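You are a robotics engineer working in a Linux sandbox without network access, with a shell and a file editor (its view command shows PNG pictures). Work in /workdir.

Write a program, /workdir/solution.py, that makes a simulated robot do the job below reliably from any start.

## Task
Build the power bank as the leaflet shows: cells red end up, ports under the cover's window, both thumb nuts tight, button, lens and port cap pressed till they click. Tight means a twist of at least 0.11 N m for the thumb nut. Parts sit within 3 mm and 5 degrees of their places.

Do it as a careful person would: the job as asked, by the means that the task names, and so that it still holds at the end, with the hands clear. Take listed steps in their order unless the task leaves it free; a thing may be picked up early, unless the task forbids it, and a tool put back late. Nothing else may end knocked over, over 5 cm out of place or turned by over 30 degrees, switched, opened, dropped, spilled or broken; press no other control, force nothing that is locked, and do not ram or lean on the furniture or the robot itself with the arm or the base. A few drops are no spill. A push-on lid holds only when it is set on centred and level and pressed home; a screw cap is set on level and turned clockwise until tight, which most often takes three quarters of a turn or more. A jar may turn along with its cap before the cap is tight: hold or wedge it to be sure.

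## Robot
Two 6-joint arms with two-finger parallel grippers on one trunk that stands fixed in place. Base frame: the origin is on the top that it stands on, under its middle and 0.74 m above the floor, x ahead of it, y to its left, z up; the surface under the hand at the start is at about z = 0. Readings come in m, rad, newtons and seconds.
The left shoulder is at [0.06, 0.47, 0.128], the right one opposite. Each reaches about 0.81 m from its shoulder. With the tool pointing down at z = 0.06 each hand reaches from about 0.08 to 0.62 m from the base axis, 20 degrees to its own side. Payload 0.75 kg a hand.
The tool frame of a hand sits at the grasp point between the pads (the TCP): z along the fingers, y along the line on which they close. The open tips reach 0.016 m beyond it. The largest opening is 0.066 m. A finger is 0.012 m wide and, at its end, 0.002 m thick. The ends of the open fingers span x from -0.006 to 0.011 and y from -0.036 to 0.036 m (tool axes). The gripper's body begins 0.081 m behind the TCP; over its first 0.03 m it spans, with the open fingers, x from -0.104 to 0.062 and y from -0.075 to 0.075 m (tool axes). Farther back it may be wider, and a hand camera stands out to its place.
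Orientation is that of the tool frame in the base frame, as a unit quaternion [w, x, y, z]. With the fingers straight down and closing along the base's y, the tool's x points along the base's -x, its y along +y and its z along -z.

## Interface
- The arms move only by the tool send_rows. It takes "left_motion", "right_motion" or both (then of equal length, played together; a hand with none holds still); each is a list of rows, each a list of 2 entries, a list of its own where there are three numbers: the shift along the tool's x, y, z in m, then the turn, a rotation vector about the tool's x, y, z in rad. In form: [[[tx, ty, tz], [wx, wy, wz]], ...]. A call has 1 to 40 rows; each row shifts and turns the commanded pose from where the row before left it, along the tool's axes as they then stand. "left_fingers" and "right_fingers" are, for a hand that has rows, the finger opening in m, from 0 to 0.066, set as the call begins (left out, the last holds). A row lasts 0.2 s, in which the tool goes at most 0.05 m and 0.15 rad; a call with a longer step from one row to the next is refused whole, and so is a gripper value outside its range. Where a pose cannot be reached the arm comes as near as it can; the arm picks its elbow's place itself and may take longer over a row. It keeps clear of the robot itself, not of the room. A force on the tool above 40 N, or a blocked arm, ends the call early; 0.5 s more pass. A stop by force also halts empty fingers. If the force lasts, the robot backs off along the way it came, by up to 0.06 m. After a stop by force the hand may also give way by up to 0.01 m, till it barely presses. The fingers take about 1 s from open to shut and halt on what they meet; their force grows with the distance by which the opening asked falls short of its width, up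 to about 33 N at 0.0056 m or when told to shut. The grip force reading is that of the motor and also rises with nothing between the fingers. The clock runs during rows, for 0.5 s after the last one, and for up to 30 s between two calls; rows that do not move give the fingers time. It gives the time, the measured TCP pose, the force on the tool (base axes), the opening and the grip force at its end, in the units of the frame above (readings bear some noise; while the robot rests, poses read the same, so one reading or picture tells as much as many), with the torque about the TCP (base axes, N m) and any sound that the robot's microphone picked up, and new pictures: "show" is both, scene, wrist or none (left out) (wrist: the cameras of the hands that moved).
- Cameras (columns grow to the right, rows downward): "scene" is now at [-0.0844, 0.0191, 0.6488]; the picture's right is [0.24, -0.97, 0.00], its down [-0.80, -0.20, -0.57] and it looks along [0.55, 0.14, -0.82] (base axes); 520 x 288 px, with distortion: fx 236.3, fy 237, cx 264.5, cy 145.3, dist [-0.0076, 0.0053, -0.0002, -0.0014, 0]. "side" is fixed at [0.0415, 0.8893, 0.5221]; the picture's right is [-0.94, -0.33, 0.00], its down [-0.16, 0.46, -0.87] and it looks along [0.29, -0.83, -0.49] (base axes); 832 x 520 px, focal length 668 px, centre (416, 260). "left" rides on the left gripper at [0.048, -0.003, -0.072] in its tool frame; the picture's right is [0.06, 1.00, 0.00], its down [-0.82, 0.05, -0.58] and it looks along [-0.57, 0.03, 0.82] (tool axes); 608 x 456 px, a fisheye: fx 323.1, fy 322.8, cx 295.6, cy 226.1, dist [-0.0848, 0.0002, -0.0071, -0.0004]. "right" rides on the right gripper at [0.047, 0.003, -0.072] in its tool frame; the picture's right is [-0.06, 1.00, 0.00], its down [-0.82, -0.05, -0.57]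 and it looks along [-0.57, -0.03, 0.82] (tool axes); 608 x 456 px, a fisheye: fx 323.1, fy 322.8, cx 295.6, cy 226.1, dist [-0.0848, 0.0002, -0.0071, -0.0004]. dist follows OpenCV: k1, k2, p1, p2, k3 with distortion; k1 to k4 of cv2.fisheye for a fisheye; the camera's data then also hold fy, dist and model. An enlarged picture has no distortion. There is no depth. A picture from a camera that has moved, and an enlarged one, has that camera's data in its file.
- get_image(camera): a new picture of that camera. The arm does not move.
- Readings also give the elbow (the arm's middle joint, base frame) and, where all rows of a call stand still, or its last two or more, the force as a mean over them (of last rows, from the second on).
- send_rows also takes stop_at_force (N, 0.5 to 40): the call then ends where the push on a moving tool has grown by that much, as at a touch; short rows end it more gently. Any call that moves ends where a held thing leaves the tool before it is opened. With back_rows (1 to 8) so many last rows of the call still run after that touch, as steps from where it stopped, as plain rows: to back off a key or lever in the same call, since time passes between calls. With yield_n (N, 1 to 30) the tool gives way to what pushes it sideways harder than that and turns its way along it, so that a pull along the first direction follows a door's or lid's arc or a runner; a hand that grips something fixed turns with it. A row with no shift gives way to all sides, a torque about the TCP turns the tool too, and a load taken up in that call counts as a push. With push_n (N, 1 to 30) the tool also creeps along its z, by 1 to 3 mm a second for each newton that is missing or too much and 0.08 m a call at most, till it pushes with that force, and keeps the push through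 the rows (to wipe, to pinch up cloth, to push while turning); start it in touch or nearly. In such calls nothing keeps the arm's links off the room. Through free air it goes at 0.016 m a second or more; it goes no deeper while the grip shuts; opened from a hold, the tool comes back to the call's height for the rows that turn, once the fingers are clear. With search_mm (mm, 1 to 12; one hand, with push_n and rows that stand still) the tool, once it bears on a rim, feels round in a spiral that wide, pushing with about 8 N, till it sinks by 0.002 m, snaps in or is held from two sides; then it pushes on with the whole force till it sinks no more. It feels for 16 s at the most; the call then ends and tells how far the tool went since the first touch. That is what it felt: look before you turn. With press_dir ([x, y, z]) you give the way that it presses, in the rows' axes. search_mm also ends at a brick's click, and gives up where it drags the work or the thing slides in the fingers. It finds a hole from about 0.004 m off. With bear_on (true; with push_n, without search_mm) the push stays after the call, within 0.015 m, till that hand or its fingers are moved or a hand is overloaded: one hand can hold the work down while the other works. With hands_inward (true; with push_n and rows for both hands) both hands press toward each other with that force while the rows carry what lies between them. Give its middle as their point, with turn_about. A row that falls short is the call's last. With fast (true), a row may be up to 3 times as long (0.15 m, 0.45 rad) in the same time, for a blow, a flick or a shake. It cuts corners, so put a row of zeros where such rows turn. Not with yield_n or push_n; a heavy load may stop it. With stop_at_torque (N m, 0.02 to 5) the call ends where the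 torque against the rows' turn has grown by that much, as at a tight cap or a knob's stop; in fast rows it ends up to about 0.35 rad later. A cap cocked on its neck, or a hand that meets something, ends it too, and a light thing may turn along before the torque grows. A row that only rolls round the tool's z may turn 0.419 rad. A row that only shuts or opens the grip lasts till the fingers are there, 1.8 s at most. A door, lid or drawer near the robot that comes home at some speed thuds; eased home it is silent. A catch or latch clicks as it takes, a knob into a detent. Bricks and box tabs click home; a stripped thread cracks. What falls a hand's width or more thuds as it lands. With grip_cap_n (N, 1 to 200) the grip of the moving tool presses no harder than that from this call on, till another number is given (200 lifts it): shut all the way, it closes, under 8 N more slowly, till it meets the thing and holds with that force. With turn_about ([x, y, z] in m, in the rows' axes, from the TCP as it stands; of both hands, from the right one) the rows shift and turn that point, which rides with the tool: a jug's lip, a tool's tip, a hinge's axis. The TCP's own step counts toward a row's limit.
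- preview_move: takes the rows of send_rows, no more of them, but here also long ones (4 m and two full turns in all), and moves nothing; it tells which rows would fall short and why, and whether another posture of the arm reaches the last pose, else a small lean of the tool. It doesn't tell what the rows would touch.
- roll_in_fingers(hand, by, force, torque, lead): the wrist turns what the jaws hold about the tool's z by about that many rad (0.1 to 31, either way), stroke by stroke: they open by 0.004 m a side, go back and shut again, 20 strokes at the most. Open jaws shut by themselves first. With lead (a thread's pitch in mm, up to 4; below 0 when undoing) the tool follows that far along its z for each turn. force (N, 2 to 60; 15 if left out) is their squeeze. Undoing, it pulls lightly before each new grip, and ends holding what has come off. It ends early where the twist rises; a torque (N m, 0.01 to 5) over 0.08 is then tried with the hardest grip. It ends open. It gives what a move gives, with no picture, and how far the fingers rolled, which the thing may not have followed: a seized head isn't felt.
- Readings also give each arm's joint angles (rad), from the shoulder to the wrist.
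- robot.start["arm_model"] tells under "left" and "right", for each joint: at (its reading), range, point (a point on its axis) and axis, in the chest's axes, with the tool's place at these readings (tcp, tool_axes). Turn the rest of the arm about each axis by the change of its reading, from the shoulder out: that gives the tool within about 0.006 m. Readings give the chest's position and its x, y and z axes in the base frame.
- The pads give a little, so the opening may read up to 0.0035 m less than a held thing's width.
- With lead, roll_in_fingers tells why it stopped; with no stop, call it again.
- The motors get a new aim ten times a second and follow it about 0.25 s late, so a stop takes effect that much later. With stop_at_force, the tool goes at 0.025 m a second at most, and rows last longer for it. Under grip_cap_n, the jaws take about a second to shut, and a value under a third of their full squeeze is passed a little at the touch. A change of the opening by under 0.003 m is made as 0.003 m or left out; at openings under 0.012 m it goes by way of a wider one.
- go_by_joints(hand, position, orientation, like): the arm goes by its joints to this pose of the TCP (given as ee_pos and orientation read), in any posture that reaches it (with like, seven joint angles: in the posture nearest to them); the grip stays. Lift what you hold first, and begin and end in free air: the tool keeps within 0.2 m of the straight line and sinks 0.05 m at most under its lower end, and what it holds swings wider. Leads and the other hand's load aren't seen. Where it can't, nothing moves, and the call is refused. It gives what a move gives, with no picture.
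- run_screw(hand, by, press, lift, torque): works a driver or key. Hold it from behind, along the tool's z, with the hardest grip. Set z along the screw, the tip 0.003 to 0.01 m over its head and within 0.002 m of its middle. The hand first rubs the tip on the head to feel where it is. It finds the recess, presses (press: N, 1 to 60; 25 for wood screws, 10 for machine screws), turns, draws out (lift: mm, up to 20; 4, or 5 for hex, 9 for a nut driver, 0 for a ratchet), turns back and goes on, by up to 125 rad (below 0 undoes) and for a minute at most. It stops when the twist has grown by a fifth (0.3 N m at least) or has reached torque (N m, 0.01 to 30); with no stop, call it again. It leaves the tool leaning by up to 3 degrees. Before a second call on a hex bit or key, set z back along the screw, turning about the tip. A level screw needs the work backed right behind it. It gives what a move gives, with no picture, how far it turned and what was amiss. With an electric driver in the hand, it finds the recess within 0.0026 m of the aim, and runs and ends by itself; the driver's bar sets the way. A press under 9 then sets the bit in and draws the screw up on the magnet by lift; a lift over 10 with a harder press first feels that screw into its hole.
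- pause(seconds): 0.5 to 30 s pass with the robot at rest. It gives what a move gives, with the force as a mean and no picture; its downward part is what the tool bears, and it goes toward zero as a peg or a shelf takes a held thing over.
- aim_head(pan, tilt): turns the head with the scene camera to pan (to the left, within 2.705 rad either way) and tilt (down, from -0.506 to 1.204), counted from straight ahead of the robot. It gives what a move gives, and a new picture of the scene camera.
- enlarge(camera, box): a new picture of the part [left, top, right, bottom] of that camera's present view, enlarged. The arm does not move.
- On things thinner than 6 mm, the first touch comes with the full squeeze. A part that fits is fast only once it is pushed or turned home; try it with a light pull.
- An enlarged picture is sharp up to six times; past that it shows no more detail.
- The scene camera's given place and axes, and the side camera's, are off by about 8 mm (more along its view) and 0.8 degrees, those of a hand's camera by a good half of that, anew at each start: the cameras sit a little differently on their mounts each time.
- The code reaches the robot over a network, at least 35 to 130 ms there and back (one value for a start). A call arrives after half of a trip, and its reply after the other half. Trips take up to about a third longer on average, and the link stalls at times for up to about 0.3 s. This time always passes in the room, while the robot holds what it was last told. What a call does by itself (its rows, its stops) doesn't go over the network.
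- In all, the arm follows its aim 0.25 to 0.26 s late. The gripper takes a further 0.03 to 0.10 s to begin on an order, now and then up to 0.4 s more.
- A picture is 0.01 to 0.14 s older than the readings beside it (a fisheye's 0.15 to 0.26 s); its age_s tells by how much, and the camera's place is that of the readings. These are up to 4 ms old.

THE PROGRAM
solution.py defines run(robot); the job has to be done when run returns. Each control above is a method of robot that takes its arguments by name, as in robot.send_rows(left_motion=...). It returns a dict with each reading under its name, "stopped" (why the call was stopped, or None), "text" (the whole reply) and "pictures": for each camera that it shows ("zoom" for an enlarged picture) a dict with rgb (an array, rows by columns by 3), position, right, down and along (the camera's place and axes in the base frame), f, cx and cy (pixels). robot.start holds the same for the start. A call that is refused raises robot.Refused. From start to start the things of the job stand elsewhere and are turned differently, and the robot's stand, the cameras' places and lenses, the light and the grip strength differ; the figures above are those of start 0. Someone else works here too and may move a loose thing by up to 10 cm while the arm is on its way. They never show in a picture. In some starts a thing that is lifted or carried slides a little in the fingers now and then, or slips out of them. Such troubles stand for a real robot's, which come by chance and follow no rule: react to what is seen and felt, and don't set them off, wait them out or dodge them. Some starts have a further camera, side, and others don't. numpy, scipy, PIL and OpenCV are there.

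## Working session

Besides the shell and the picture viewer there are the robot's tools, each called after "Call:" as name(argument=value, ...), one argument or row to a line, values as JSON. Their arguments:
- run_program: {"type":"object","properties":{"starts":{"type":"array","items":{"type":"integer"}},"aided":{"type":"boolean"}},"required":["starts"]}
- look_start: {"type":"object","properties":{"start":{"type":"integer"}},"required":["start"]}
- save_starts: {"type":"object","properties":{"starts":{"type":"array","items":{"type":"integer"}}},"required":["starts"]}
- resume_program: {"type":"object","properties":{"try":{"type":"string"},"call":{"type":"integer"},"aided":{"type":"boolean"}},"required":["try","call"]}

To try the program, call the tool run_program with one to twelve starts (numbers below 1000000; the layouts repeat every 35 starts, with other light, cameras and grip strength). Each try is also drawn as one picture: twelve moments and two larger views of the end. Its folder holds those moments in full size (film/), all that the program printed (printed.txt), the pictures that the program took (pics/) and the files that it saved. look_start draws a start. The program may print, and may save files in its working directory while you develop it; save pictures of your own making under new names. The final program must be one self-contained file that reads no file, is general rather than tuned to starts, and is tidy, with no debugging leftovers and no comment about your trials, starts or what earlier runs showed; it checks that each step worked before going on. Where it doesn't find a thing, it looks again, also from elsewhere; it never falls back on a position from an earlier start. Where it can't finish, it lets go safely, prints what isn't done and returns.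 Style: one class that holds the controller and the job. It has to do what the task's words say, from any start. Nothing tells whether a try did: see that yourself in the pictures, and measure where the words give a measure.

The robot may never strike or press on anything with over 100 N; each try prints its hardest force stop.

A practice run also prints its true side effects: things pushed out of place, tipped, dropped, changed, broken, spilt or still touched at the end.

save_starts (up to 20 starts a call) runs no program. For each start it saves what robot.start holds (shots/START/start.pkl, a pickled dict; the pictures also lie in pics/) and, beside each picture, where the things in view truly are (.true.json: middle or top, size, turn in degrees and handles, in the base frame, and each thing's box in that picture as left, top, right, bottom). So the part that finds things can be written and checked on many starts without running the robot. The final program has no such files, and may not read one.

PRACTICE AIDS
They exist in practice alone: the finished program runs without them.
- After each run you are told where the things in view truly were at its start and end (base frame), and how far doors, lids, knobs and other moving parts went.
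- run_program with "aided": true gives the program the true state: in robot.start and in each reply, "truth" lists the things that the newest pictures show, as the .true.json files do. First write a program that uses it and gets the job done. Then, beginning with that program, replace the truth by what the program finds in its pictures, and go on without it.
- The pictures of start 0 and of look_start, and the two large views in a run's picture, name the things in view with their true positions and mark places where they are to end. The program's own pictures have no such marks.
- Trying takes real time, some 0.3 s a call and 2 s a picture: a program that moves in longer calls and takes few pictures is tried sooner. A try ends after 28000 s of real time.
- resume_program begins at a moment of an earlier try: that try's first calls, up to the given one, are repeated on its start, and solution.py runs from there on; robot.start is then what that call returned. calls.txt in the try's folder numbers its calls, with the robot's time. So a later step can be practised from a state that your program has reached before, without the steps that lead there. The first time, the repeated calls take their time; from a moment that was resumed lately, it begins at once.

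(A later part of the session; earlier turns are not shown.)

```bash
cd /workdir && cat src/b_kit.py
```

```text
# ---------------------------------------------------------------- the kit
# A part's frame lies in the middle of its underside, with z up and y along its length.

MAT_LOW, MAT_HIGH, MAT_TOP = np.array([0.208, -0.140]), np.array([0.478, 0.480]), 0.008
BASE = np.array([0.308, 0.170, 0.016])            # the middle of the base plate's top
RODS = ((0, 0.052), (0, -0.052))                  # from the middle of any part of the stack
ROD_TOP = 0.1235
HOLES = [(x * 0.0106, y * 0.0106) for x in (1, -1) for y in (-3, -1, 1, 3)]
WINDOW, BUTTON_POST, LENS_POST = (0, 0.018), (0, -0.012), (0, -0.030)
RESTS = {"plate": (0.251, 0.010, 0.020), "board": (0.331, 0.010, 0.020), "cover": (0.418, 0.010, 0.020)}
SOCKETS = [(x, y) for x in (0.248, 0.300) for y in (0.29, 0.34, 0.39, 0.44)]
PINS = [(x, -0.092) for x in (0.243, 0.288, 0.333, 0.378)]


def bore(radius, height, eye, end):
    """The mouth of a bore in a part's top (end 1) or underside (end -1), if the eye sees it well."""
    steep = end * (eye[2] - height) > 0.35 * np.hypot(*eye[:2])
    return rim(circle(radius, 16), height, -BRIGHT)[:16 * steep]


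def cage_edges(eye):
    return np.vstack([block(23 * MM, 44 * MM, 0, 40 * MM, REDDER, eye)]
                     + [rim(circle(9.4 * MM, 14, hole), 40 * MM, -BRIGHT) for hole in HOLES])


def cell_edges(eye):
    edges = [cylinder(9 * MM, 0, 64.2 * MM, GREEN, eye, 1 * MM)]
    if eye[2] > 70 * MM:
        edges += [rim(circle(7 * MM), 64.2 * MM, RED), silhouette(circle(3.6 * MM, 16), 64.2 * MM, 65 * MM, -RED, eye)]
    return np.vstack(edges)


def plate_edges(eye):
    return np.vstack([silhouette(rectangle(22 * MM, 57 * MM), 0, 4 * MM, WARM, eye)]
                     + [rim(rectangle(4.1 * MM, 38.15 * MM, centre=(x, 0)), 4 * MM, -WARM) for x in (-0.0106, 0.0106)]
                     + [rim(circle(2.45 * MM, 10, rod), 4 * MM, -REDDER) for rod in RODS])


def spacer_edges(eye):
    ends = [bore(2.23 * MM, (5.8 + 4.8 * end) * MM, eye, end) for end in (1, -1)]
    return np.vstack([cylinder(6 * MM, 0, 11.6 * MM, REDDER, eye, 0.3 * MM), *ends])


def board_edges(eye):
    chips = (((14.1, -7.2), (5.4, 5.4), 5.6), ((0.2, -12.3), (3.9, 3.9), 7.2), ((-13.7, -23.3), (4.05, 5.05), 2.6))
    return np.vstack([silhouette(rectangle(*np.multiply(half, MM), 1.3 * MM, np.multiply(centre, MM)),
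                                 1.6 * MM, top * MM, BLACK, eye) for centre, half, top in chips]
                     + [rim(rectangle(7.1 * MM, 2.7 * MM, 1.3 * MM, (0, y)), 11.5 * MM, REDDER) for y in (0.0261, 0.0101)]
                     + [rim(circle(2.45 * MM, 12, rod), 1.6 * MM, -BRIGHT) for rod in RODS])


def case_edges(eye):
    return np.vstack([block(29 * MM, 61 * MM, 0, 92 * MM, WARM, eye, 3 * MM),
                      rim(rectangle(27 * MM, 59 * MM, corner=3 * MM), 92 * MM, -REDDER)])


def cover_edges(eye):
    return np.vstack([silhouette(rectangle(29 * MM, 61 * MM, corner=2 * MM), 0, 5 * MM, BLACK, eye, 1.2 * MM),
                      cylinder(3.05 * MM, 5.2 * MM, 10.5 * MM, BRIGHT, eye, 0.2 * MM, BUTTON_POST),
                      cylinder(4.5 * MM, 5.2 * MM, 10.5 * MM, BRIGHT, eye, 0.2 * MM, LENS_POST)])


def nut_edges(eye):
    return np.vstack([clear_of(cylinder(8.9 * MM, 3 * MM, 13 * MM, WARM, eye, 0.3 * MM), eye, 5.5 * MM, 0, 3 * MM),
                      clear_of(cylinder(5.5 * MM, 0, 3 * MM, WARM, eye, 0.2 * MM), eye, 9 * MM, 3 * MM, 13 * MM),
                      bore(2.28 * MM, 13 * MM, eye, 1), bore(2.28 * MM, 0, eye, -1)])


def cap_edges(eye):
    rib, grey = rectangle(5.9 * MM, 11.7 * MM, 2 * MM, corner=2 * MM), np.array([1.0, 0.0, -0.4])
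    flange = silhouette(rectangle(11.5 * MM, 17.9 * MM, 1.5 * MM), 4.1 * MM, 6.2 * MM, grey, eye, 0.6 * MM)
    foot = rim(rib, 6.2 * MM, -BRIGHT)
    return np.vstack([past(flange, eye, 6.4 * MM, 12.2 * MM, 15.8 * MM),
                      past(silhouette(rib, 6 * MM, 15.8 * MM, grey, eye, 1 * MM), eye, 12 * MM, 18.4 * MM, 6.2 * MM),
                      foot[((foot[:, :3] - eye) * foot[:, 6:9]).sum(1) > 0.3 * eye[2]]])


def button_edges(eye):
    return np.vstack([cylinder(6.5 * MM, 0, 12 * MM, RED, eye, 1 * MM), bore(3.2 * MM, 0, eye, -1)])


def lens_edges(eye):
    return np.vstack([cylinder(8 * MM, 0, 12 * MM, WARM, eye, 1 * MM), bore(4.7 * MM, 0, eye, -1)])


def rod_edges(eye, rods=RODS):
    """The threaded ends of the rods, with their round tips, in the base's frame."""
    edges, angles = [], np.linspace(0.05, 0.95, 12)[:, None] * np.pi
    for rod in rods:
        middle = np.array([*rod, ROD_TOP - BASE[2] - 2 * MM])
        sight = (middle - eye) / np.linalg.norm(middle - eye)
        across = np.cross(sight, UP) / np.hypot(*sight[:2])
        outward = np.cos(angles) * across + np.sin(angles) * np.cross(across, sight)
        edges += [edge_rows(middle + 2 * MM * outward, np.cross(sight, outward), -outward, BRIGHT),
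                  flanks(2 * MM, middle[2] - 9 * MM, middle[2], BRIGHT, eye, 6, rod)]
    return np.vstack(edges)


def mat_edges(eye):
    """What lies fixed on the mat before the work begins: its border, the base's contacts and rods, the plate."""
    middle, half = (MAT_LOW + MAT_HIGH) / 2, (MAT_HIGH - MAT_LOW) / 2
    border = silhouette(rectangle(*half, 8 * MM, middle, 15 * MM), 0, MAT_TOP, -GREEN, eye, 2 * MM)
    border[border[:, 6] > 0.5, 9:] = (-0.4, -0.5, 0.9)
    dots = np.vstack([rim(circle(5.1 * MM, 12, hole), 0, BRIGHT) for hole in HOLES])
    base = [dots[np.abs(dots[:, 7]) < 0.8]] + [flanks(2 * MM, 0.03, 0.1, WARM, eye - BASE, 16, rod) for rod in RODS]
    return np.vstack([border, placed(frame(BASE), np.vstack(base)),
                      placed(frame(RESTS["plate"]), plate_edges(eye - RESTS["plate"]))])


def skin(outline, bottom, top, spacing=4 * MM):
    """Points on the sides of an upright prism."""
    return np.vstack([outline[0] + height * UP for height in np.linspace(bottom, top, int((top - bottom) / spacing) + 2)])


def grip(height, angle, along=0.0, pad=PAD, yaw=-90):
    """The hand's pose on a part, closing along the part's x and leaning from its z by an angle, and what speaks against it."""
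    return SimpleNamespace(pose=tool_pose((0, along, height), yaw * DEG, angle * DEG) @ frame(-np.array(pad)),
                           cost=0.03 * abs(along) + 0.2 * (pad[2] - PAD[2]) + 0.3 * abs(pad[0] - PAD[0]))


def kind(name, edges, size, height, width=None, squeeze=33, turns=None, hue=None, slack=0):
    """A kind of part. Size is a diameter and a height, or three lengths, in mm. The fingers take it at height and
    span width there. Turns is how many times round it looks the same, hue its shares of red, green and blue,
    and slack how far from its middle it may be held."""
    size, round_part = np.array(size) * MM, len(size) == 2
    outline = circle(size[0] / 2, 20) if round_part else rectangle(*size[:2] / 2, corner=0)
    flips = [frame((0, 0, size[-1]), (0, np.pi, 0))] * (edges is spacer_edges)
    turns = turns or (24 if round_part else 2)
    return SimpleNamespace(
        name=name, edges=edges, round=round_part, height=size[-1], half=size[[0, -2]] / 2, hue=hue,
        width=width * MM if width else size[0], squeeze=squeeze, skin=skin(outline, 0, size[-1]),
        alike=[flip @ frame(turn=(0, 0, 2 * np.pi * turn / turns)) for flip in [np.eye(4)] + flips for turn in range(turns)],
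        grips=[grip(height * MM, lean, along * MM, yaw=yaw) for along in sorted({0, slack, -slack})
               for lean in (0, 8, -8, 16, -16, 24, -24) for yaw in (-90, 90)[:1 + (turns == 1)]]
        + [grip(height * MM, 0, pad=PAD + (aside, 0, 0)) for aside in (-2.5 * MM, 2.5 * MM) if round_part])


CAGE = kind("cage", cage_edges, (46, 88, 40), 32, slack=21)
CELL = kind("cell", cell_edges, (18, 65), 59)
PLATE = kind("plate", plate_edges, (44, 114, 4), 2)
SPACER = kind("spacer", spacer_edges, (12, 11.6), 7.5, hue=(33, 33, 33))
BOARD = kind("board", board_edges, (44, 114, 1.6), 0.8, turns=1)
CASE = kind("case", case_edges, (58, 122, 92), 82, squeeze=15, slack=25)
COVER = kind("cover", cover_edges, (58, 122, 5), 2.5, turns=1)
NUT = kind("thumb nut", nut_edges, (18, 13), 9, hue=(46, 38, 15))
CAP = kind("port cap", cap_edges, (23, 36, 16), 13, width=12, hue=(29, 32, 38))
BUTTON = kind("button", button_edges, (13, 12), 7.5, hue=(60, 20, 20))
LENS = kind("lens", lens_edges, (16, 12), 7.5, hue=(42, 39, 18))
NUT.skin = np.vstack([skin(circle(5.5 * MM, 20), 0, 0)[:20], skin(circle(9 * MM, 20), 3 * MM, NUT.height)])
SCREWING = SimpleNamespace(pose=grip(10.5 * MM, 0, pad=PAD * UP).pose, cost=0.0)      # the nut on the axis of the wrist


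def resting(kind, yaw, tilt=0, lift=0.0):
    """A part's pose with its middle over the origin and its lowest point at the lift. Angles are in degrees."""
    pose = frame(turn=(0, 0, yaw * DEG)) @ frame(turn=(tilt * DEG, 0, 0)) @ frame(-kind.height / 2 * UP)
    return shifted(pose, z=lift - carried(pose, kind.skin)[:, 2].min())


def standing(kind, lifts=(0.0,)):
    return [resting(kind, yaw, 0, lift) for lift in lifts for yaw in range(0, 360 // len(kind.alike), 15 if kind.round else 4)]


def toppled(kind, tilt=90, spacing=30):
    return [resting(kind, yaw, tilt) for yaw in range(0, 360, spacing)]


def middle_of(kind, pose):
    return carried(pose, kind.height / 2 * UP)


def turning_grips(kind, angles):
    """Grips across a round part that does not stand, some with the very ends of the fingers."""
    waist, reaches = (0.046, (0.011, 0.0135)) if kind is CELL else (0.008 if kind is NUT else kind.height / 2, (0.011, 0.014, 0.0165))
    return [grip(waist, way * angle, pad=(PAD[0], 0, reach)) for angle in angles for way in (1, -1) for reach in reaches]


# What is sought, from large to small: a kind, the ways it may rest, its hue, and whether it takes a close look.
SOUGHT = ([(kind, standing(kind), None, False) for kind in (CASE, CAGE)]
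          + [(kind, standing(kind, (0.012, 0.0)), None, False) for kind in (COVER, PLATE, BOARD)]
          + [(CELL, standing(CELL), None, False), (CELL, toppled(CELL, 90, 6)[:30], (23, 47, 29), True),
             (CAP, standing(CAP)[::2], CAP.hue, True)]
          + [(kind, standing(kind) + toppled(kind), kind.hue, True) for kind in (BUTTON, LENS, NUT, SPACER)])

# What stands on the mat for good: the rods, the base in its nest, the sockets, rests and pins, and the mat's edge.
# Beside it: the phones and their cables.
FIXTURES = np.vstack(
    [skin(circle(2 * MM, 6, BASE[:2] + rod), BASE[2], ROD_TOP) for rod in RODS]
    + [skin(rectangle(0.04, 0.072, centre=BASE[:2]), MAT_TOP, 0.02)]
    + [skin(circle(0.012, 20, socket), MAT_TOP, 0.024, 0.01) for socket in SOCKETS]
    + [skin(rectangle(0.013, 0.003, centre=(x, y + end)), MAT_TOP, z) for x, y, z in RESTS.values() for end in (-0.034, 0.034)]
    + [skin(circle(2 * MM, 6, pin), MAT_TOP, 0.017) for pin in PINS]
    + [rectangle(*(MAT_HIGH - MAT_LOW) / 2 - inset, 2 * MM, (MAT_HIGH + MAT_LOW) / 2)[0] + (MAT_TOP - drop) * UP
       for inset, drop in ((0, 2 * MM), (2 * MM, 0))]
    + [skin(rectangle(0.09, 0.04, 0.006, (0.52, -0.206)), 0.004, 0.026, 0.008),
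       skin(rectangle(0.095, 0.04, 0.005, (0.295, -0.213)), 0.003, 0.005)])
LETTERING = skin(rectangle(0.006, 0.08, centre=(0.22, 0.17)), MAT_TOP, MAT_TOP)
ARM_FOOT = np.vstack([skin(circle(0.1, 90), 0.004, 0.02, 0.01), skin(circle(0.06, 50), 0.02, 0.15, 0.01)])


def floor_under(points):
    return MAT_TOP * np.all((points[..., :2] > MAT_LOW) & (points[..., :2] < MAT_HIGH), axis=-1)


def before_leaflet(points):
    """How far points are in front of the leaflet, which leans back behind the mat."""
    return 0.88 * (0.495 - points[:, 0]) + 0.47 * points[:, 2]


def settled(kind, pose):
    """The pose, put level and down on the floor where it is nearly so."""
    tilt, level = tilt_of(pose) / DEG, 90 * round(tilt_of(pose) / DEG / 90)
    if abs(tilt - level) < 7:
        tilt = level
    elif not kind.round:
        return pose
    rest = resting(kind, (np.arctan2(pose[0, 2], -pose[1, 2]) if kind.round else yaw_of(pose)) / DEG, tilt)
    place = np.subtract(*(carried(each, 0.8 * kind.height * UP) for each in (pose, rest)))
    place[2] = next((floor for floor in (0, MAT_TOP) if abs(place[2] - floor) < 2.5 * MM), place[2])
    return shifted(rest, *place)


def stage(kind, place, height, entry, guide=None, drop=0, crowd=0):
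    """A step of the leaflet. Heights are in mm over the base plate: that of the part's underside at the end, and
    where it first meets its guide. Guide gives the edges, in the base's frame, that show past the held part.
    A part with a drop is let go that much above its seat, where the fingers have no room. Crowd is how far
    its neighbours rise above the entry."""
    return SimpleNamespace(kind=kind, seat=frame((*place, height * MM)), entry=(entry - height) * MM, guide=guide,
                           drop=drop * MM, crowd=crowd * MM)


def hole_guide(hole):
    return lambda eye: rim(circle(9.4 * MM, 40, hole), 40 * MM, -BRIGHT)


def rod_guide(rod):
    return lambda eye: rod_edges(eye, [rod])


def cover_guide(eye):
    cover = frame((0, 0, 92 * MM))
    window = rim(rectangle(8.5 * MM, 15 * MM, 1.5 * MM, WINDOW), 5.2 * MM, -REDDER)
    return placed(cover, np.vstack([cover_edges(eye - cover[:3, 3]), window]))


STAGES = ([stage(CAGE, (0, 0), 0, 5)]
          + [stage(CELL, hole, 0, 40, hole_guide(hole), drop=12, crowd=25) for hole in HOLES]
          + [stage(PLATE, (0, 0), 65, 107.5)]
          + [stage(SPACER, rod, 69, 107.5, rod_guide(rod)) for rod in RODS]
          + [stage(BOARD, (0, 0), 80.6, 107.5), stage(CASE, (0, 0), 0, 82.5), stage(COVER, (0, 0), 92, 107.5, drop=7.5)]
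          + [stage(NUT, rod, 97, 107.5, rod_guide(rod), drop=5) for rod in RODS]
          + [stage(BUTTON, BUTTON_POST, 97, 103, cover_guide), stage(LENS, LENS_POST, 97, 103, cover_guide, crowd=7),
             stage(CAP, WINDOW, 93, 97, cover_guide, crowd=13)])
SNAPPING = (BUTTON, LENS, CAP)


# ---------------------------------------------------------------- telling the parts


def same_place(part, kind, pose, tolerance):
    return np.linalg.norm((middle_of(part.kind, part.pose) - middle_of(kind, pose))[:2]) < tolerance


def loose_part(kind, found):
    """The part that a fit shows, if the fit is good."""
    return SimpleNamespace(kind=kind, pose=settled(kind, found.pose), sure=True) if found.share > 0.52 else None


def likeness(views, kind, pose, hue):
    """How well the colour of a part's upper side agrees with a hue, from 0 to 1."""
    points = carried(pose, kind.skin)
    points = points[points[:, 2] > points[:, 2].max() - 2 * MM]
    colour = np.median(mosaic(views, 0.35 * points.mean(0) + 0.65 * points[None])[0][0], axis=0)
    return np.exp(-np.sum((100 * colour / (colour.sum() + 1) - hue) ** 2) / 150)


def candidates(views, kind, rests, hue, floor, count):
    """The likeliest poses for so many parts of a kind, with a few to spare."""
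    if not count:
        return []
    rated = [(score * (likeness(views, kind, pose, hue) if hue else 1), pose)
             for score, pose in matches(views, kind.edges, rests, floor, 30 if hue else count + 2)]
    return [pose for score, pose in sorted(rated, key=lambda entry: -entry[0])[:count + 3] if score > (0.35 if hue else 0.25)]


def identify(views, kind, pose, note):
    """Tries the ways in which a part, or one of a like colour, may rest at about this pose, and gives the best."""
    guesses, middle = [], middle_of(kind, pose)
    floors = {float(floor_under(middle + 0.008 * side)) for side in np.r_[np.eye(3), -np.eye(3)]}
    for each in (NUT, LENS) if kind is NUT or kind is LENS else (kind,):
        if each is CELL:
            rests = [resting(each, np.arctan2(pose[0, 2], -pose[1, 2]) / DEG + turn, 90) for turn in (0, 180)] + standing(each)
        elif each.round:
            rests = standing(each) + toppled(each) + [resting(each, 0, 180)] + toppled(each, 43, 45) * (each is NUT)
        else:
            rests = [resting(each, yaw_of(pose) / DEG + turn) for turn in (-8, 0, 8)]
        for rest in rests:
            for floor in floors:
                for start in scan(views[0], each.edges, [shifted(rest, *middle[:2], floor)], 6 * MM, 1):
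                    guesses.append((each, fit(views, each.edges, start, (0.003, 0.003, 0.0015, 0.06, 0.06, 0.2), 1.5 * MM)))
    guesses.sort(key=lambda guess: -guess[1].lead)
    note("identify", kind.name, middle * 1000, ["%s t%.0f y%.0f z%.0f %.2f %d" % (k.name[:4], tilt_of(f.pose) / DEG, np.arctan2(f.pose[0, 2], -f.pose[1, 2]) / DEG, 1000 * middle_of(k, f.pose)[2], f.share, f.lead) for k, f in guesses[:5]])
    return loose_part(*guesses[0]) if guesses else None
```

```bash
cd /workdir && cat src/c_ctl.py src/d_find.py
```

```text
# ---------------------------------------------------------------- the job

# An arm's calibration: joint offsets, the place and turn of its foot, those of its camera's mount.
CALIBRATION_SPREAD = np.r_[[0.008] * 3, [0.04] * 3, [0.012, 0.012, 0.005], [0.008, 0.008, 0.015], [0.004] * 3, [0.008] * 3]
VIEW_NOISE = np.r_[[0.13 * MM] * 3, [0.0005] * 3]
TRAVEL = 0.19                                     # a tool height above everything on the mat
# Tool poses that show each hand camera the mat: the place, then yaw, lean and tip in degrees.
CALIBRATION_POSES = {
    "left": (((0.31, 0.14, 0.21), 0, -12, 0), ((0.29, 0.15, 0.19), -45, 0, 0), ((0.308, 0.17, 0.17), -90, 0, 0),
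             ((0.29, 0.20, 0.18), -90, 25, 0), ((0.30, 0.06, 0.17), -90, 5, 0), ((0.308, 0.10, 0.18), -90, -25, 0),
             ((0.22, 0.14, 0.18), -90, 0, 25), ((0.37, 0.16, 0.18), -90, 0, -25), ((0.30, 0.28, 0.18), -90, -8, 0),
             ((0.308, 0.18, 0.18), 60, -8, 0), ((0.33, 0.27, 0.21), 0, -15, 0)),
    "right": (((0.30, -0.05, 0.20), 0, -12, 0), ((0.26, -0.07, 0.17), 45, 0, 0), ((0.26, -0.11, 0.16), 90, 15, 0),
              ((0.26, -0.03, 0.16), 90, -15, 0), ((0.32, -0.06, 0.16), 90, 0, 22), ((0.19, -0.05, 0.16), 70, 0, -22),
              ((0.22, -0.05, 0.14), 10, 10, 0))}
# Rounds of looks over the table: the arm, the tool's place, its yaw and its leans.
SWEEPS = ([("left", (0.32, y, 0.2), 0, (-24, -4, 16)) for y in (0.48, 0.29, 0.09)] + [("right", (0.32, -0.12, 0.2), 0, (-24, -4, 16))],
          [("left", (x, y, 0.21), -90, (-20, 15)) for x, y in ((0.39, 0.2), (0.39, 0.45), (0.22, 0.5), (0.19, 0.25), (0.27, 0.05))]
          + [("right", (x, -0.12, 0.2), 90, (-20, 15)) for x in (0.2, 0.38)])
OVERVIEWS = (((-0.005, 0, 0.16), 0, 24), ((0, 0.01, 0.17), -90, 5))      # of the stack: from the base plate, yaw, lean
PARK = (0.33, 0.42, 0.24)                         # from the robot's base, to the arm's own side
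SEEK = np.array([(0, 0), (0, 0), (1, 0), (-1, 0), (0, 1), (0, -1)]) * 1.2 * MM      # offsets for a part that does not go in
SHAKE = np.outer((11, -9, 7, -5, 3, 0), (0, 0, 0, 1, 1, 1)) / 1000                 # leaves the wrist amid its friction
STROKE = (2.7, -2.3)                              # the last joint's angles between which it turns a nut
STIFFNESS = 150                                   # N m/rad, of shoulder and elbow
PUSHES = (8, 15, 22, 29, 45)                      # N
TIGHT = 0.11                                      # N m
ROOMY = 1 * MM                                    # the rating of a grip that is good enough
GAPE, RELEASE = 5 * MM, 3 * MM                    # how far each finger stands off a part before and after a grip


class Unfinished(Exception):
    """A step that could not be done."""


class Mishap(Exception):
    """Something went wrong that another try can put right."""


class PowerBankBuilder:
    """Calibrates the arms, then fetches and fits the parts in the leaflet's order."""

    def __init__(self, robot):
        self.robot = robot
        self.left, self.right = self.arms = [
            SimpleNamespace(name=name, side=side, foot=np.eye(4), mount=None, calibration=np.zeros(18), sightings=[],
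                            q=None, aim=None, way=np.zeros(6), trim=np.zeros((2, 6)), adrift=False, rested=True,
                            width=OPEN, force=np.zeros(3), plan=None, held=None, grip_width=0.0)
            for name, side in (("left", 1), ("right", -1))]
        self.parts, self.fitted, self.base, self.clicks = [], [], frame(BASE), 0
        self.read(robot.start)
        for arm in self.arms:
            arm.mount = inverse(forward(arm.side, arm.q)) @ given_pose(self.picture(arm.name))
            self.lose_aim(arm)

    # ---- readings and moves

    def read(self, reply):
        """Takes in a reply. The joint angles are refined by the finer reading of the tool's pose."""
        for arm in self.arms:
            q = np.delete(reply[arm.name + "_joint angles"], 2)
            told = frame(reply[arm.name + "_ee_pos"])
            told[:3, :3] = Rotation.from_quat(np.roll(reply[arm.name + "_orientation"], -1)).as_matrix()
            pose, slope = slopes(lambda joints: forward(arm.side, joints), q)
            weighted = slope.T * np.r_[[1e8] * 3, [1e6] * 3]
            arm.q = q + np.linalg.solve(weighted @ slope + 2e6 * np.eye(6), weighted @ gap(pose, told))
            arm.width = reply[arm.name + "_grip_width"]
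            arm.force = np.array(reply[arm.name + "_ft_force"])
        self.clicks += any(word in str(reply.get("heard")) for word in ("snap", "click"))
        return reply

    def tool(self, arm, q=None, calibration=None):
        """The tool's true pose on the mat."""
        c = arm.calibration if calibration is None else calibration
        return frame(c[6:9], c[9:12]) @ arm.foot @ forward(arm.side, (arm.q if q is None else q) + c[:6])

    def mount(self, arm, calibration=None):
        c = arm.calibration if calibration is None else calibration
        return frame(c[12:15], c[15:]) @ arm.mount

    def joints(self, arm, pose):
        """The joint readings at which the tool truly has this pose."""
        c = arm.calibration
        return joints_for(arm.side, inverse(frame(c[6:9], c[9:12]) @ arm.foot) @ pose) - c[:6]

    def reaches(self, arm, pose):
        q = self.joints(arm, pose)
        from_trunk = np.linalg.norm(carried(inverse(arm.foot) @ pose, [(0, 0, -HAND), (-0.1, 0, -0.1), (0.06, 0, -0.1)])[:, :2], axis=1)
        return bool(np.all(q > JOINT_LOW) and np.all(q < JOINT_HIGH) and q[2] + arm.calibration[2] > 0.4 and from_trunk.min() > 0.105)

    def send(self, arm, aims, fingers=None, **options):
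        """Runs the arm through these joint aims, one row each."""
        rows, pose = [], forward(arm.side, arm.aim)
        for aim in aims:
            target = forward(arm.side, aim)
            change = step(pose, target)
            turn = 0.41 if np.abs(change[:5]).max() < 1e-9 else 0.145
            count = int(max(np.linalg.norm(change[:3]) / 0.048, np.linalg.norm(change[3:]) / turn)) + 1
            stops = [between(pose, target, part / count) for part in range(count + 1)]
            rows += [step(a, b).round(9).reshape(2, 3).tolist() for a, b in zip(stops, stops[1:])]
            pose, arm.aim = target, aim
        if fingers is not None:
            options[arm.name + "_fingers"] = float(np.clip(fingers, 0, OPEN))
        arm.rested = False
        for first in range(0, len(rows), 40):
            reply = self.read(self.robot.send_rows(**{arm.name + "_motion": rows[first:first + 40]}, **options))
            if reply["stopped"] or "out of reach" in reply["text"]:
                self.lose_aim(arm)
                break
        if arm.held is not None and arm.width < 0.5 * arm.grip_width:
            arm.held = None
            raise Mishap("it slipped out of the fingers")
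        return reply

    def lose_aim(self, arm):
        """After a move that the robot steered itself, its aim is known only to be near the tool."""
        arm.aim, arm.way, arm.adrift = arm.q.copy(), np.zeros(6), True

    def lag(self, arm, q):
        return friction_lag(arm.side, q, arm.way) + arm.trim[0] + arm.way * arm.trim[1]

    def follow(self, arm, path, free=True, **options):
        """Runs the arm through these joint angles, aiming ahead of them by what friction holds back."""
        aims, last = [], arm.q
        for q in path:
            moved = np.abs(q - last) > 0.0015
            arm.way = np.where(moved, np.sign(q - last), arm.way)
            last = np.where(moved, q, last)
            aims.append(q + self.lag(arm, q))
        moved = np.abs(path[-1] - arm.q) > 0.01
        reply = self.send(arm, aims, **options)
        if free and not arm.adrift and not reply["stopped"]:
            arm.trim += np.array([np.ones(6), arm.way]) * moved * np.clip(path[-1] - arm.q, -0.006, 0.006) * 0.15
        return reply

    def move(self, arm, *poses, pace=0.04, **options):
        """Moves the tool in straight lines through the poses, by pace a row, and eases into the last."""
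        path, start = [], self.tool(arm)
        for pose in poses:
            change = gap(start, pose)
            swing = np.abs(self.joints(arm, pose) - self.joints(arm, start)).max()
            count = int(max(np.linalg.norm(change[:3]) / pace, max(swing, np.linalg.norm(change[3:])) / 0.13)) + 1
            parts = np.arange(1, count + 1) / count
            if pose is poses[-1] and np.linalg.norm(change[:3]) / count > 0.012:
                parts = np.r_[parts[:-1], 1 - 0.3 / count, 1]
            path += [self.joints(arm, self.blend(arm, start, pose, part)) for part in parts]
            start = pose
        return self.follow(arm, path, **options)

    def blend(self, arm, start, end, part):
        """A pose on the way; the wrist turns the way round that its joints allow."""
        first, last = self.joints(arm, start), self.joints(arm, end)
        if np.abs(last - first)[3:].max() < 0.5:
            return between(start, end, part)
        pose = self.tool(arm, first + part * (last - first))
        pose[:3, 3] = start[:3, 3] + part * (end[:3, 3] - start[:3, 3])
        return self.within_reach(arm, pose)

    def anchor(self, arm):
        """In free air, makes the robot's aim a known one again."""
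        aim = arm.q + self.lag(arm, arm.q)
        pose = forward(arm.side, aim)
        try:
            self.read(self.robot.go_by_joints(
                hand=arm.name, position=pose[:3, 3].tolist(), like=np.insert(arm.q, 2, 0).tolist(),
                orientation=np.roll(Rotation.from_matrix(pose[:3, :3]).as_quat(), 1).tolist()))
            arm.aim, arm.adrift = aim, False
        except self.robot.Refused:
            pass

    # ---- pictures

    def picture(self, camera, box=None):
        if box is None:
            return self.robot.get_image(camera=camera)["pictures"][camera]
        return self.robot.enlarge(camera=camera, box=[int(side) for side in box])["pictures"]["zoom"]

    def look(self, arm, box=None):
        """A view of the hand's camera once the arm is at rest, with the fingers masked out."""
        if not arm.rested:
            self.read(self.robot.pause(seconds=0.5))
            arm.rested = True
        mount = self.mount(arm)
        holding = arm.held is not None
        fingers = [carried(inverse(mount), corners) for corners in finger_points(arm.width + holding * 1.5 * MM)]
        view = make_view(self.picture(arm.name, box), self.tool(arm) @ mount, fingers)
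        view.any_step = 0.5 * holding
        return view

    def close_look(self, arm, wide, points):
        """An enlarged view of the points."""
        spots = pixels(wide, points)
        size = np.array(wide.clear.shape[::-1])
        side = np.clip(np.ptp(spots, axis=0).max() + 24, 104, size[1])
        corner = np.clip((spots.min(0) + spots.max(0) - side) / 2, 0, size - side)
        view = self.look(arm, np.r_[corner, corner + side])
        view.centre += 0.5 * view.focal / wide.focal
        return view

    # ---- calibration

    def find_mat(self):
        """Places the mat roughly from the head camera, by its blue and its orange plate."""
        picture = self.picture("scene")
        view, grain, low = make_view(picture, given_pose(picture)), 4 * MM, np.array([-0.05, -0.6])
        colours, shown = mosaic([view], grid(low, (0.75, 0.9), grain, MAT_TOP))
        red, green, blue = np.moveaxis(colours / (colours.sum(2, keepdims=True) + 30), 2, 0)
        evidence = np.where(blue - np.maximum(green, red + 0.06) > 0.04, 1.0, -0.6 * (colours.sum(2) > 170)) * shown
        size = np.round((MAT_HIGH - MAT_LOW) / grain).astype(int)
        best = (0, None)
        for yaw in np.arange(-20, 21, 2) * DEG:
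            template = np.zeros(size + 50, np.float32)
            corners = carried(frame(turn=(0, 0, yaw)), [(x, y, 0) for x, y in ((1, 1), (1, -1), (-1, -1), (-1, 1))]
                              * np.r_[size / 2, 0])[:, :2] + (size + 49) / 2
            cv2.fillConvexPoly(template, np.round(corners[:, ::-1]).astype(np.int32), 1)
            score = cv2.matchTemplate(evidence.astype(np.float32), template, cv2.TM_CCORR) / template.sum()
            if score.max() > best[0]:
                middle = low + (np.array(np.unravel_index(score.argmax(), score.shape)) + (size + 49) / 2) * grain
                best = score.max(), frame((*middle, 0), (0, 0, yaw)) @ frame((*(MAT_LOW + MAT_HIGH) / -2, 0))
        if best[0] < 0.15:
            return False
        guesses = [fit([view], mat_edges, pose, (0.02, 0.02, 0.001, 0.002, 0.002, 0.05), 8 * MM)
                   for pose in scan(view, mat_edges, [best[1]], 0.03)]
        mat = max(guesses, key=lambda guess: guess.share).pose
        for arm in self.arms:
            arm.foot = inverse(frame((*mat[:2, 3], 0), (0, 0, yaw_of(mat))))
        return True

    def solve_calibration(self, arm):
        """Fits the arm's calibration to all its sightings of the mat and gives its covariance."""
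        for _ in range(2):
            information = np.diag(CALIBRATION_SPREAD ** -2)
            pull = -information @ arm.calibration
            for q, camera, weight in arm.sightings:
                pose, slope = slopes(lambda c: self.tool(arm, q, c) @ self.mount(arm, c), arm.calibration)
                miss = gap(pose, camera)
                weight = weight / (1 + miss @ weight @ miss / 30) if len(arm.sightings) > 3 else weight
                information += slope.T @ weight @ slope
                pull += slope.T @ weight @ miss
            arm.calibration = arm.calibration + np.linalg.solve(information, pull)
        return np.linalg.inv(information)

    def sight_mat(self, arm, covariance):
        """Measures the camera's pose against the mat and adds it to the arm's sightings, if the fit is good."""
        view = self.look(arm)
        slope = slopes(lambda c: self.tool(arm, None, c) @ self.mount(arm, c), arm.calibration)[1]
        spread = np.sqrt(np.diag(slope @ covariance @ slope.T)) + VIEW_NOISE
        doubt = 2 * (spread[:3].max() + 0.25 * spread[3:].max())
        pivot = frame((*view.pose[:2, 3], 0))
        model = lambda eye: placed(inverse(pivot), mat_edges(eye + pivot[:3, 3]))
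        starts = [pivot]
        if doubt > 5 * MM:
            turns = [pivot @ frame(turn=(0, 0, yaw)) for yaw in np.array((0, -1.2, 1.2)) * spread[5]]
            starts = scan(view, model, turns, min(doubt, 0.045), 6)
        found = max((fit([view], model, start, (0.02,) * 3 + (0.06,) * 3, min(doubt + 2 * MM, 7 * MM)) for start in starts),
                    key=lambda guess: guess.share * guess.count, default=None)
        if found is None or found.share < 0.5:
            return False
        camera = pivot @ inverse(found.pose) @ view.pose
        lever = np.eye(6)
        lever[:3, 3:] = np.cross(camera[:3, 3] - pivot[:3, 3], np.eye(3))
        scatter = lever @ np.linalg.inv(found.information + np.eye(6)) @ lever.T + np.diag(VIEW_NOISE ** 2)
        arm.sightings.append((arm.q, camera, np.linalg.inv(scatter)))
        return True

    def within_reach(self, arm, pose):
        """The pose, drawn toward the shoulder as far as needed."""
        toward = carried(arm.foot, SHOULDER * (1, arm.side, 1))[:2] - pose[:2, 3]
        for part in np.arange(0, 0.5, 0.01):
            if self.reaches(arm, shifted(pose, *(toward * part))):
                break
        return shifted(pose, *(toward * part))

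    def park(self, arm):
        pose = arm.foot @ tool_pose(np.multiply(PARK, (1, arm.side, 1)), 0)
        if np.linalg.norm(gap(self.tool(arm), pose)[:2]) > 0.05:
            self.hop(arm, pose)

    def column(self, arm, pose, height):
        """Poses that rise from a pose to a height, as straight up as the arm's reach allows."""
        rise = height - pose[2, 3]
        count = int(rise / 0.05) + 1 if rise > 0.01 else 0
        poses = [self.within_reach(arm, shifted(pose, z=rise * (index + 1) / count)) for index in range(count)]
        return poses[-1:] if count and np.allclose(poses[-1][:2, 3], pose[:2, 3]) else poses

    def hop(self, arm, pose, height=TRAVEL, **options):
        """Goes to a pose by way of a safe height."""
        if arm.adrift:
            self.move(arm, *self.column(arm, self.tool(arm), height) or [self.tool(arm)])
            self.anchor(arm)
        return self.move(arm, *self.column(arm, self.tool(arm), height), *self.column(arm, pose, height)[::-1], pose, **options)

    def travel(self, arm, pose, height=TRAVEL, **options):
        """The same, with the other arm out of the way."""
        self.park(self.left if arm is self.right else self.right)
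        return self.hop(arm, pose, height, **options)

    def calibrate(self, arm):
        """Shows the camera the mat from all sides."""
        covariance = np.diag(CALIBRATION_SPREAD ** 2)
        for place, *angles in CALIBRATION_POSES[arm.name] * 2:
            if len(arm.sightings) == len(CALIBRATION_POSES[arm.name]):
                break
            self.travel(arm, self.within_reach(arm, tool_pose(place, *np.radians(angles))), height=0.14)
            if self.sight_mat(arm, covariance):
                covariance = self.solve_calibration(arm)
        if len(arm.sightings) < 5:
            raise Unfinished(f"the {arm.name} hand's camera does not find the mat")

    # ---- finding the parts

    def obstacles(self, near=None, without=()):
        """Points on all that stands on the table, or on what is near a pose."""
        points = np.vstack([FIXTURES] + [carried(arm.foot, ARM_FOOT + SHOULDER * (1, arm.side, 0)) for arm in self.arms]
                           + [carried(part.pose, part.kind.skin) for part in self.parts + self.fitted
                              if not any(part is other for other in without)])
        return points if near is None else points[np.linalg.norm(points[:, :2] - near[:2, 3], axis=1) < 0.16]

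    def missing(self, kind):
        """How many parts of a kind are still to be found."""
        return sum(stage.kind is kind for stage in STAGES) - sum(part.kind is kind for part in self.parts + self.fitted)

    def sweep(self, looks):
        views = []
        for name, place, yaw, leans in looks:
            arm = getattr(self, name)
            for lean in leans:
                self.travel(arm, self.within_reach(arm, tool_pose(place, yaw * DEG, lean * DEG)), fingers=OPEN)
                views.append(self.look(arm))
        return views

    def survey(self, sweeps):
        """Finds the loose parts afresh. What is found is masked out before smaller things are sought."""
        views = [view for looks in sweeps for view in self.sweep(looks)]
        floor = grid((0.08, -0.28), (0.53, 0.61), 1.5 * MM)
        floor[..., 2] = floor_under(floor)
        conceal(views, carried(self.base, skin(rectangle(0.03, 0.062), 0, 0)))
        for part in self.fitted:
            conceal(views, carried(part.pose, part.kind.skin))
        known, self.parts = [part for part in self.parts if part.sure], []
        for kind, rests, hue, closely in SOUGHT:
            for pose in candidates(views, kind, rests, hue, floor, self.missing(kind)):
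                if self.missing(kind) and not any(same_place(part, kind, pose, 0.01) for part in self.parts):
                    if closely:
                        part = next((part for part in known if part.kind is kind and same_place(part, kind, pose, 0.003)), None)
                        part = part or self.examine(kind, pose)
                    else:
                        part = loose_part(kind, fit(views, kind.edges, pose, (0.003, 0.003, 0.004, 0.02, 0.02, 0.05), 2.5 * MM))
                    if part and self.missing(part.kind):
                        self.parts.append(part)
                        conceal(views, carried(part.pose, part.kind.skin))
        self.note("survey", "; ".join("%s %.0f %.0f %.0f y%.0f t%.0f" % (p.kind.name, *1000 * middle_of(p.kind, p.pose), yaw_of(p.pose) / DEG, tilt_of(p.pose) / DEG) for p in self.parts))

    def viewpoints(self, middle, headings):
        """Rated poses of either hand that show its camera a place, with nothing in between."""
        points = self.obstacles(frame(middle))
        others = points[np.linalg.norm(points - middle, axis=1) > 0.016]
        others = others[others[:, 2] > middle[2] + 0.008]
        for arm in self.arms:
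            for heading in headings:
                for distance in (0.18, 0.24):
                    pose = tool_pose((0, 0, 0), heading, -4 * DEG)
                    sight = (pose @ arm.mount)[:3, :3] @ (0, 0.12, 1)
                    pose[:3, 3] = middle - distance * sight - (pose @ arm.mount)[:3, 3]
                    room = self.room(arm, pose, OPEN, 0, points)
                    clear = np.linalg.norm(np.cross(others - middle, sight), axis=1).min(initial=0.014)
                    if room > 2 * MM:
                        yield SimpleNamespace(arm=arm, pose=pose, heading=heading, rating=room + clear - 0.02 * distance)

    def examine(self, kind, pose):
        """Looks at a small or fallen part closely from two sides, and gives it as it truly lies, if it is there."""
        middle, views = middle_of(kind, pose), []
        first = np.arctan2(pose[1, 2], pose[0, 2])
        options = list(self.viewpoints(middle, first + np.arange(0, 2 * np.pi, np.pi / 4)))
        pairs = [(a, b) for a in options for b in options if a.arm is b.arm and 1 < (a.heading - b.heading) % (2 * np.pi) < 2.5]
        for option in max(pairs, key=lambda pair: pair[0].rating + pair[1].rating + 0.002 * abs(np.cos(pair[0].heading - first)), default=()):
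            self.travel(option.arm, option.pose, fingers=OPEN)
            views.append(self.close_look(option.arm, self.look(option.arm), middle + (kind.half[1] + kind.height / 2) * np.r_[np.eye(3), -np.eye(3)]))
        return identify(views, kind, pose, self.note) if views else None
```

```bash
cd /workdir && cat src/e_plan.py
```

```text
    # ---- planning the grips

    def room(self, arm, pose, width, gape, obstacles):
        """Rates a pose of the hand by the room that it has, and by how easy it is for the arm."""
        if pose[2, 2] > -0.4 or not self.reaches(arm, pose) or not self.reaches(arm, shifted(pose, z=0.04)):
            return -1.0
        widest = min(width + 2 * gape, OPEN)
        corners = carried(pose, np.vstack([*finger_points(widest), HAND_CORNERS]))
        q = self.joints(arm, pose) + arm.calibration[:6]
        room = min(3 * (corners[:, 2] - floor_under(corners)).min(), before_leaflet(corners).min(), 0.03 * (q[2] - 0.7))
        room = hand_distance(carried(inverse(pose), obstacles), width, widest).min(initial=room)
        strain = 0.3 * abs(q[5]) + abs(q[3]) + 3 * max(0.7 - q[4], 0) + 3 * min(np.arccos(-pose[2, 2]), 0.5)
        return min(room, 0.004 + 0.1 * min(room, 0.012)) - 0.0005 * strain

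    def best_turn(self, arm, kind, pose, grip, gape, obstacles):
        """Of the poses that look like this one, that in which the grip has most room, and its rating."""
        level = [each for each in pose @ kind.alike if abs(each[2, 0]) < 0.12 or not kind.round]
        return max(((self.room(arm, each @ grip, kind.width, gape, obstacles), each) for each in level),
                   key=lambda entry: entry[0], default=(-1.0, pose))

    def endings(self, part, arms, grips, goals):
        """For each arm and grip, the best of the rated goals at which to let the part go."""
        goals = [(worth, pose, self.obstacles(pose, [part])) for worth, pose in sorted(goals, key=lambda goal: -goal[0])]
        endings = []
        for arm in arms:
            for grip in grips:
                ending = SimpleNamespace(arm=arm, part=part, grip=grip.pose, cost=grip.cost, rating=-0.02, end=None, stage=None)
                for worth, pose, obstacles in goals:
                    if worth > ending.rating:
                        room, end = self.best_turn(arm, part.kind, pose, grip.pose, RELEASE, obstacles)
                        room -= 1.2 * MM * (floor_under(pose[:3, 3]) == 0)
                        if min(room, worth) > ending.rating:
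                            ending.rating, ending.end = min(room, worth), end
                endings.append(ending)
        return [ending for ending in endings if ending.end is not None]

    def best_plan(self, part, pose, endings, without=()):
        """The best of the endings for a part that is taken up at this pose."""
        obstacles, best = self.obstacles(pose, [part, *without]), SimpleNamespace(rating=-1.0)
        for ending in sorted(endings, key=lambda ending: -ending.rating):
            if ending.rating + 0.6 * MM - ending.cost > best.rating:
                room, start = self.best_turn(ending.arm, part.kind, pose, ending.grip, GAPE, obstacles)
                rating = min(room, ending.rating) + 0.1 * max(room, ending.rating) - ending.cost
                if rating > best.rating:
                    best = SimpleNamespace(**{**vars(ending), "rating": rating, "start": start})
        return best

    def free_spots(self, part):
        """Places where a part can stand well clear of all else, the mat's first."""
        places = grid((0.13, -0.11), (0.45, 0.56), 0.01).reshape(-1, 3)
        places[:, 2] = floor_under(places)
        clear = KDTree(np.vstack([self.obstacles(), LETTERING])[:, :2]).query(places[:, :2])[0]
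        size = np.linalg.norm(part.kind.half) if not part.kind.round else max(part.kind.half[0], part.kind.height / 2)
        clear[np.all(np.abs(places - BASE)[:, :2] < (0.04, 0.072), axis=1)] = 0
        spots = []
        for index in np.argsort(-np.minimum(clear - size, 0.04) - 3 * places[:, 2] + 0.02 * np.linalg.norm(places - BASE, axis=1)):
            if clear[index] > size + 6 * MM and all(np.linalg.norm(places[index] - spot) > 0.055 for spot in spots):
                spots.append(places[index])
        return spots[:22]

    def seatings(self, part, stage):
        """The endings at a stage's seat. The best one counts as roomy, since no other seat will do."""
        grips = [SCREWING] if part.kind is NUT else part.kind.grips
        endings = self.endings(part, [self.left], grips, [(1.0, shifted(self.base @ stage.seat, z=stage.drop))])
        bonus = max([4 * MM - max(ending.rating for ending in endings), 0]) if endings else 0
        for ending in endings:
            ending.stage, ending.rating = stage, ending.rating + bonus
        return endings

    def routes(self, part, stage):
        """Gives the endings of ever longer ways to the seat: straight there, by way of a free spot where the part
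        is stood up, and by way of one more spot where it can be taken better."""
        kind, upright = part.kind, tilt_of(part.pose) < 20 * DEG
        endings = self.seatings(part, stage)
        yield endings
        spots = self.free_spots(part)
        if upright:
            stands = [resting(kind, yaw) for yaw in range(0, 360 // len(kind.alike), 30)]
            goals = [(self.best_plan(part, shifted(stand, *spot), endings).rating, shifted(stand, *spot)) for spot in spots for stand in stands]
            yield self.endings(part, self.arms, kind.grips, goals)
            return
        worths = [self.best_plan(part, shifted(resting(kind, 0), *spot), endings).rating for spot in spots]
        stands = standing(kind) if kind is CELL else toppled(kind, 14)
        goals = [(worth, shifted(stand, *spot)) for worth, spot in zip(worths, spots) for stand in stands]
        endings = self.endings(part, self.arms, turning_grips(kind, (30, 40, 50, 58)), goals)
        yield endings
        lying = [shifted(rest, *spot) for spot in spots for rest in toppled(kind)]
        endings = sorted(endings, key=lambda ending: -ending.rating)[:12]
        goals = [(self.best_plan(part, pose, endings).rating, pose) for pose in lying]
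        yield self.endings(part, self.arms, turning_grips(kind, (60, 75, 90, 105, 135)), goals)

    def plan(self, stage):
        """The next move toward a stage: of a part of its kind, or of one that is in the way."""
        parts = [part for part in self.parts if part.kind is stage.kind]
        parts = [part for part in parts if same_place(part, stage.kind, self.base @ stage.seat, 0.02)] or parts
        best = SimpleNamespace(rating=-1.0)
        for level in zip_longest(*(self.routes(part, stage) for part in parts), fillvalue=[]):
            plans = [self.best_plan(part, part.pose, endings) for part, endings in zip(parts, level)]
            self.note("  level", [round(1000 * plan.rating, 1) for plan in plans])
            best = max([best] + plans, key=lambda plan: plan.rating)
            if best.rating > ROOMY:
                return best
        clearing = self.clearing(parts[0])
        if clearing.rating > max(best.rating, 0):
            return clearing
        if best.rating < -3 * MM:
            raise Mishap("there is no room for the fingers")
        return best

    def clearing(self, part):
        """A move that takes away the neighbour which is most in the way of a part."""
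        grips = part.kind.grips if tilt_of(part.pose) < 20 * DEG else turning_grips(part.kind, (90,))
        anywhere = [SimpleNamespace(arm=arm, grip=grip.pose, cost=grip.cost, rating=0.01) for arm in self.arms for grip in grips]
        near = [other for other in self.parts if other is not part and same_place(other, part.kind, part.pose, 0.13)]
        gains = [self.best_plan(part, part.pose, anywhere, [other]).rating for other in near]
        if max(gains, default=-1) < self.best_plan(part, part.pose, anywhere).rating + 0.3 * MM:
            return SimpleNamespace(rating=-1.0)
        other = near[np.argmax(gains)]
        routes = list(self.routes(other, next(stage for stage in STAGES if stage.kind is other.kind)))
        return self.best_plan(other, other.pose, routes[-1])
```

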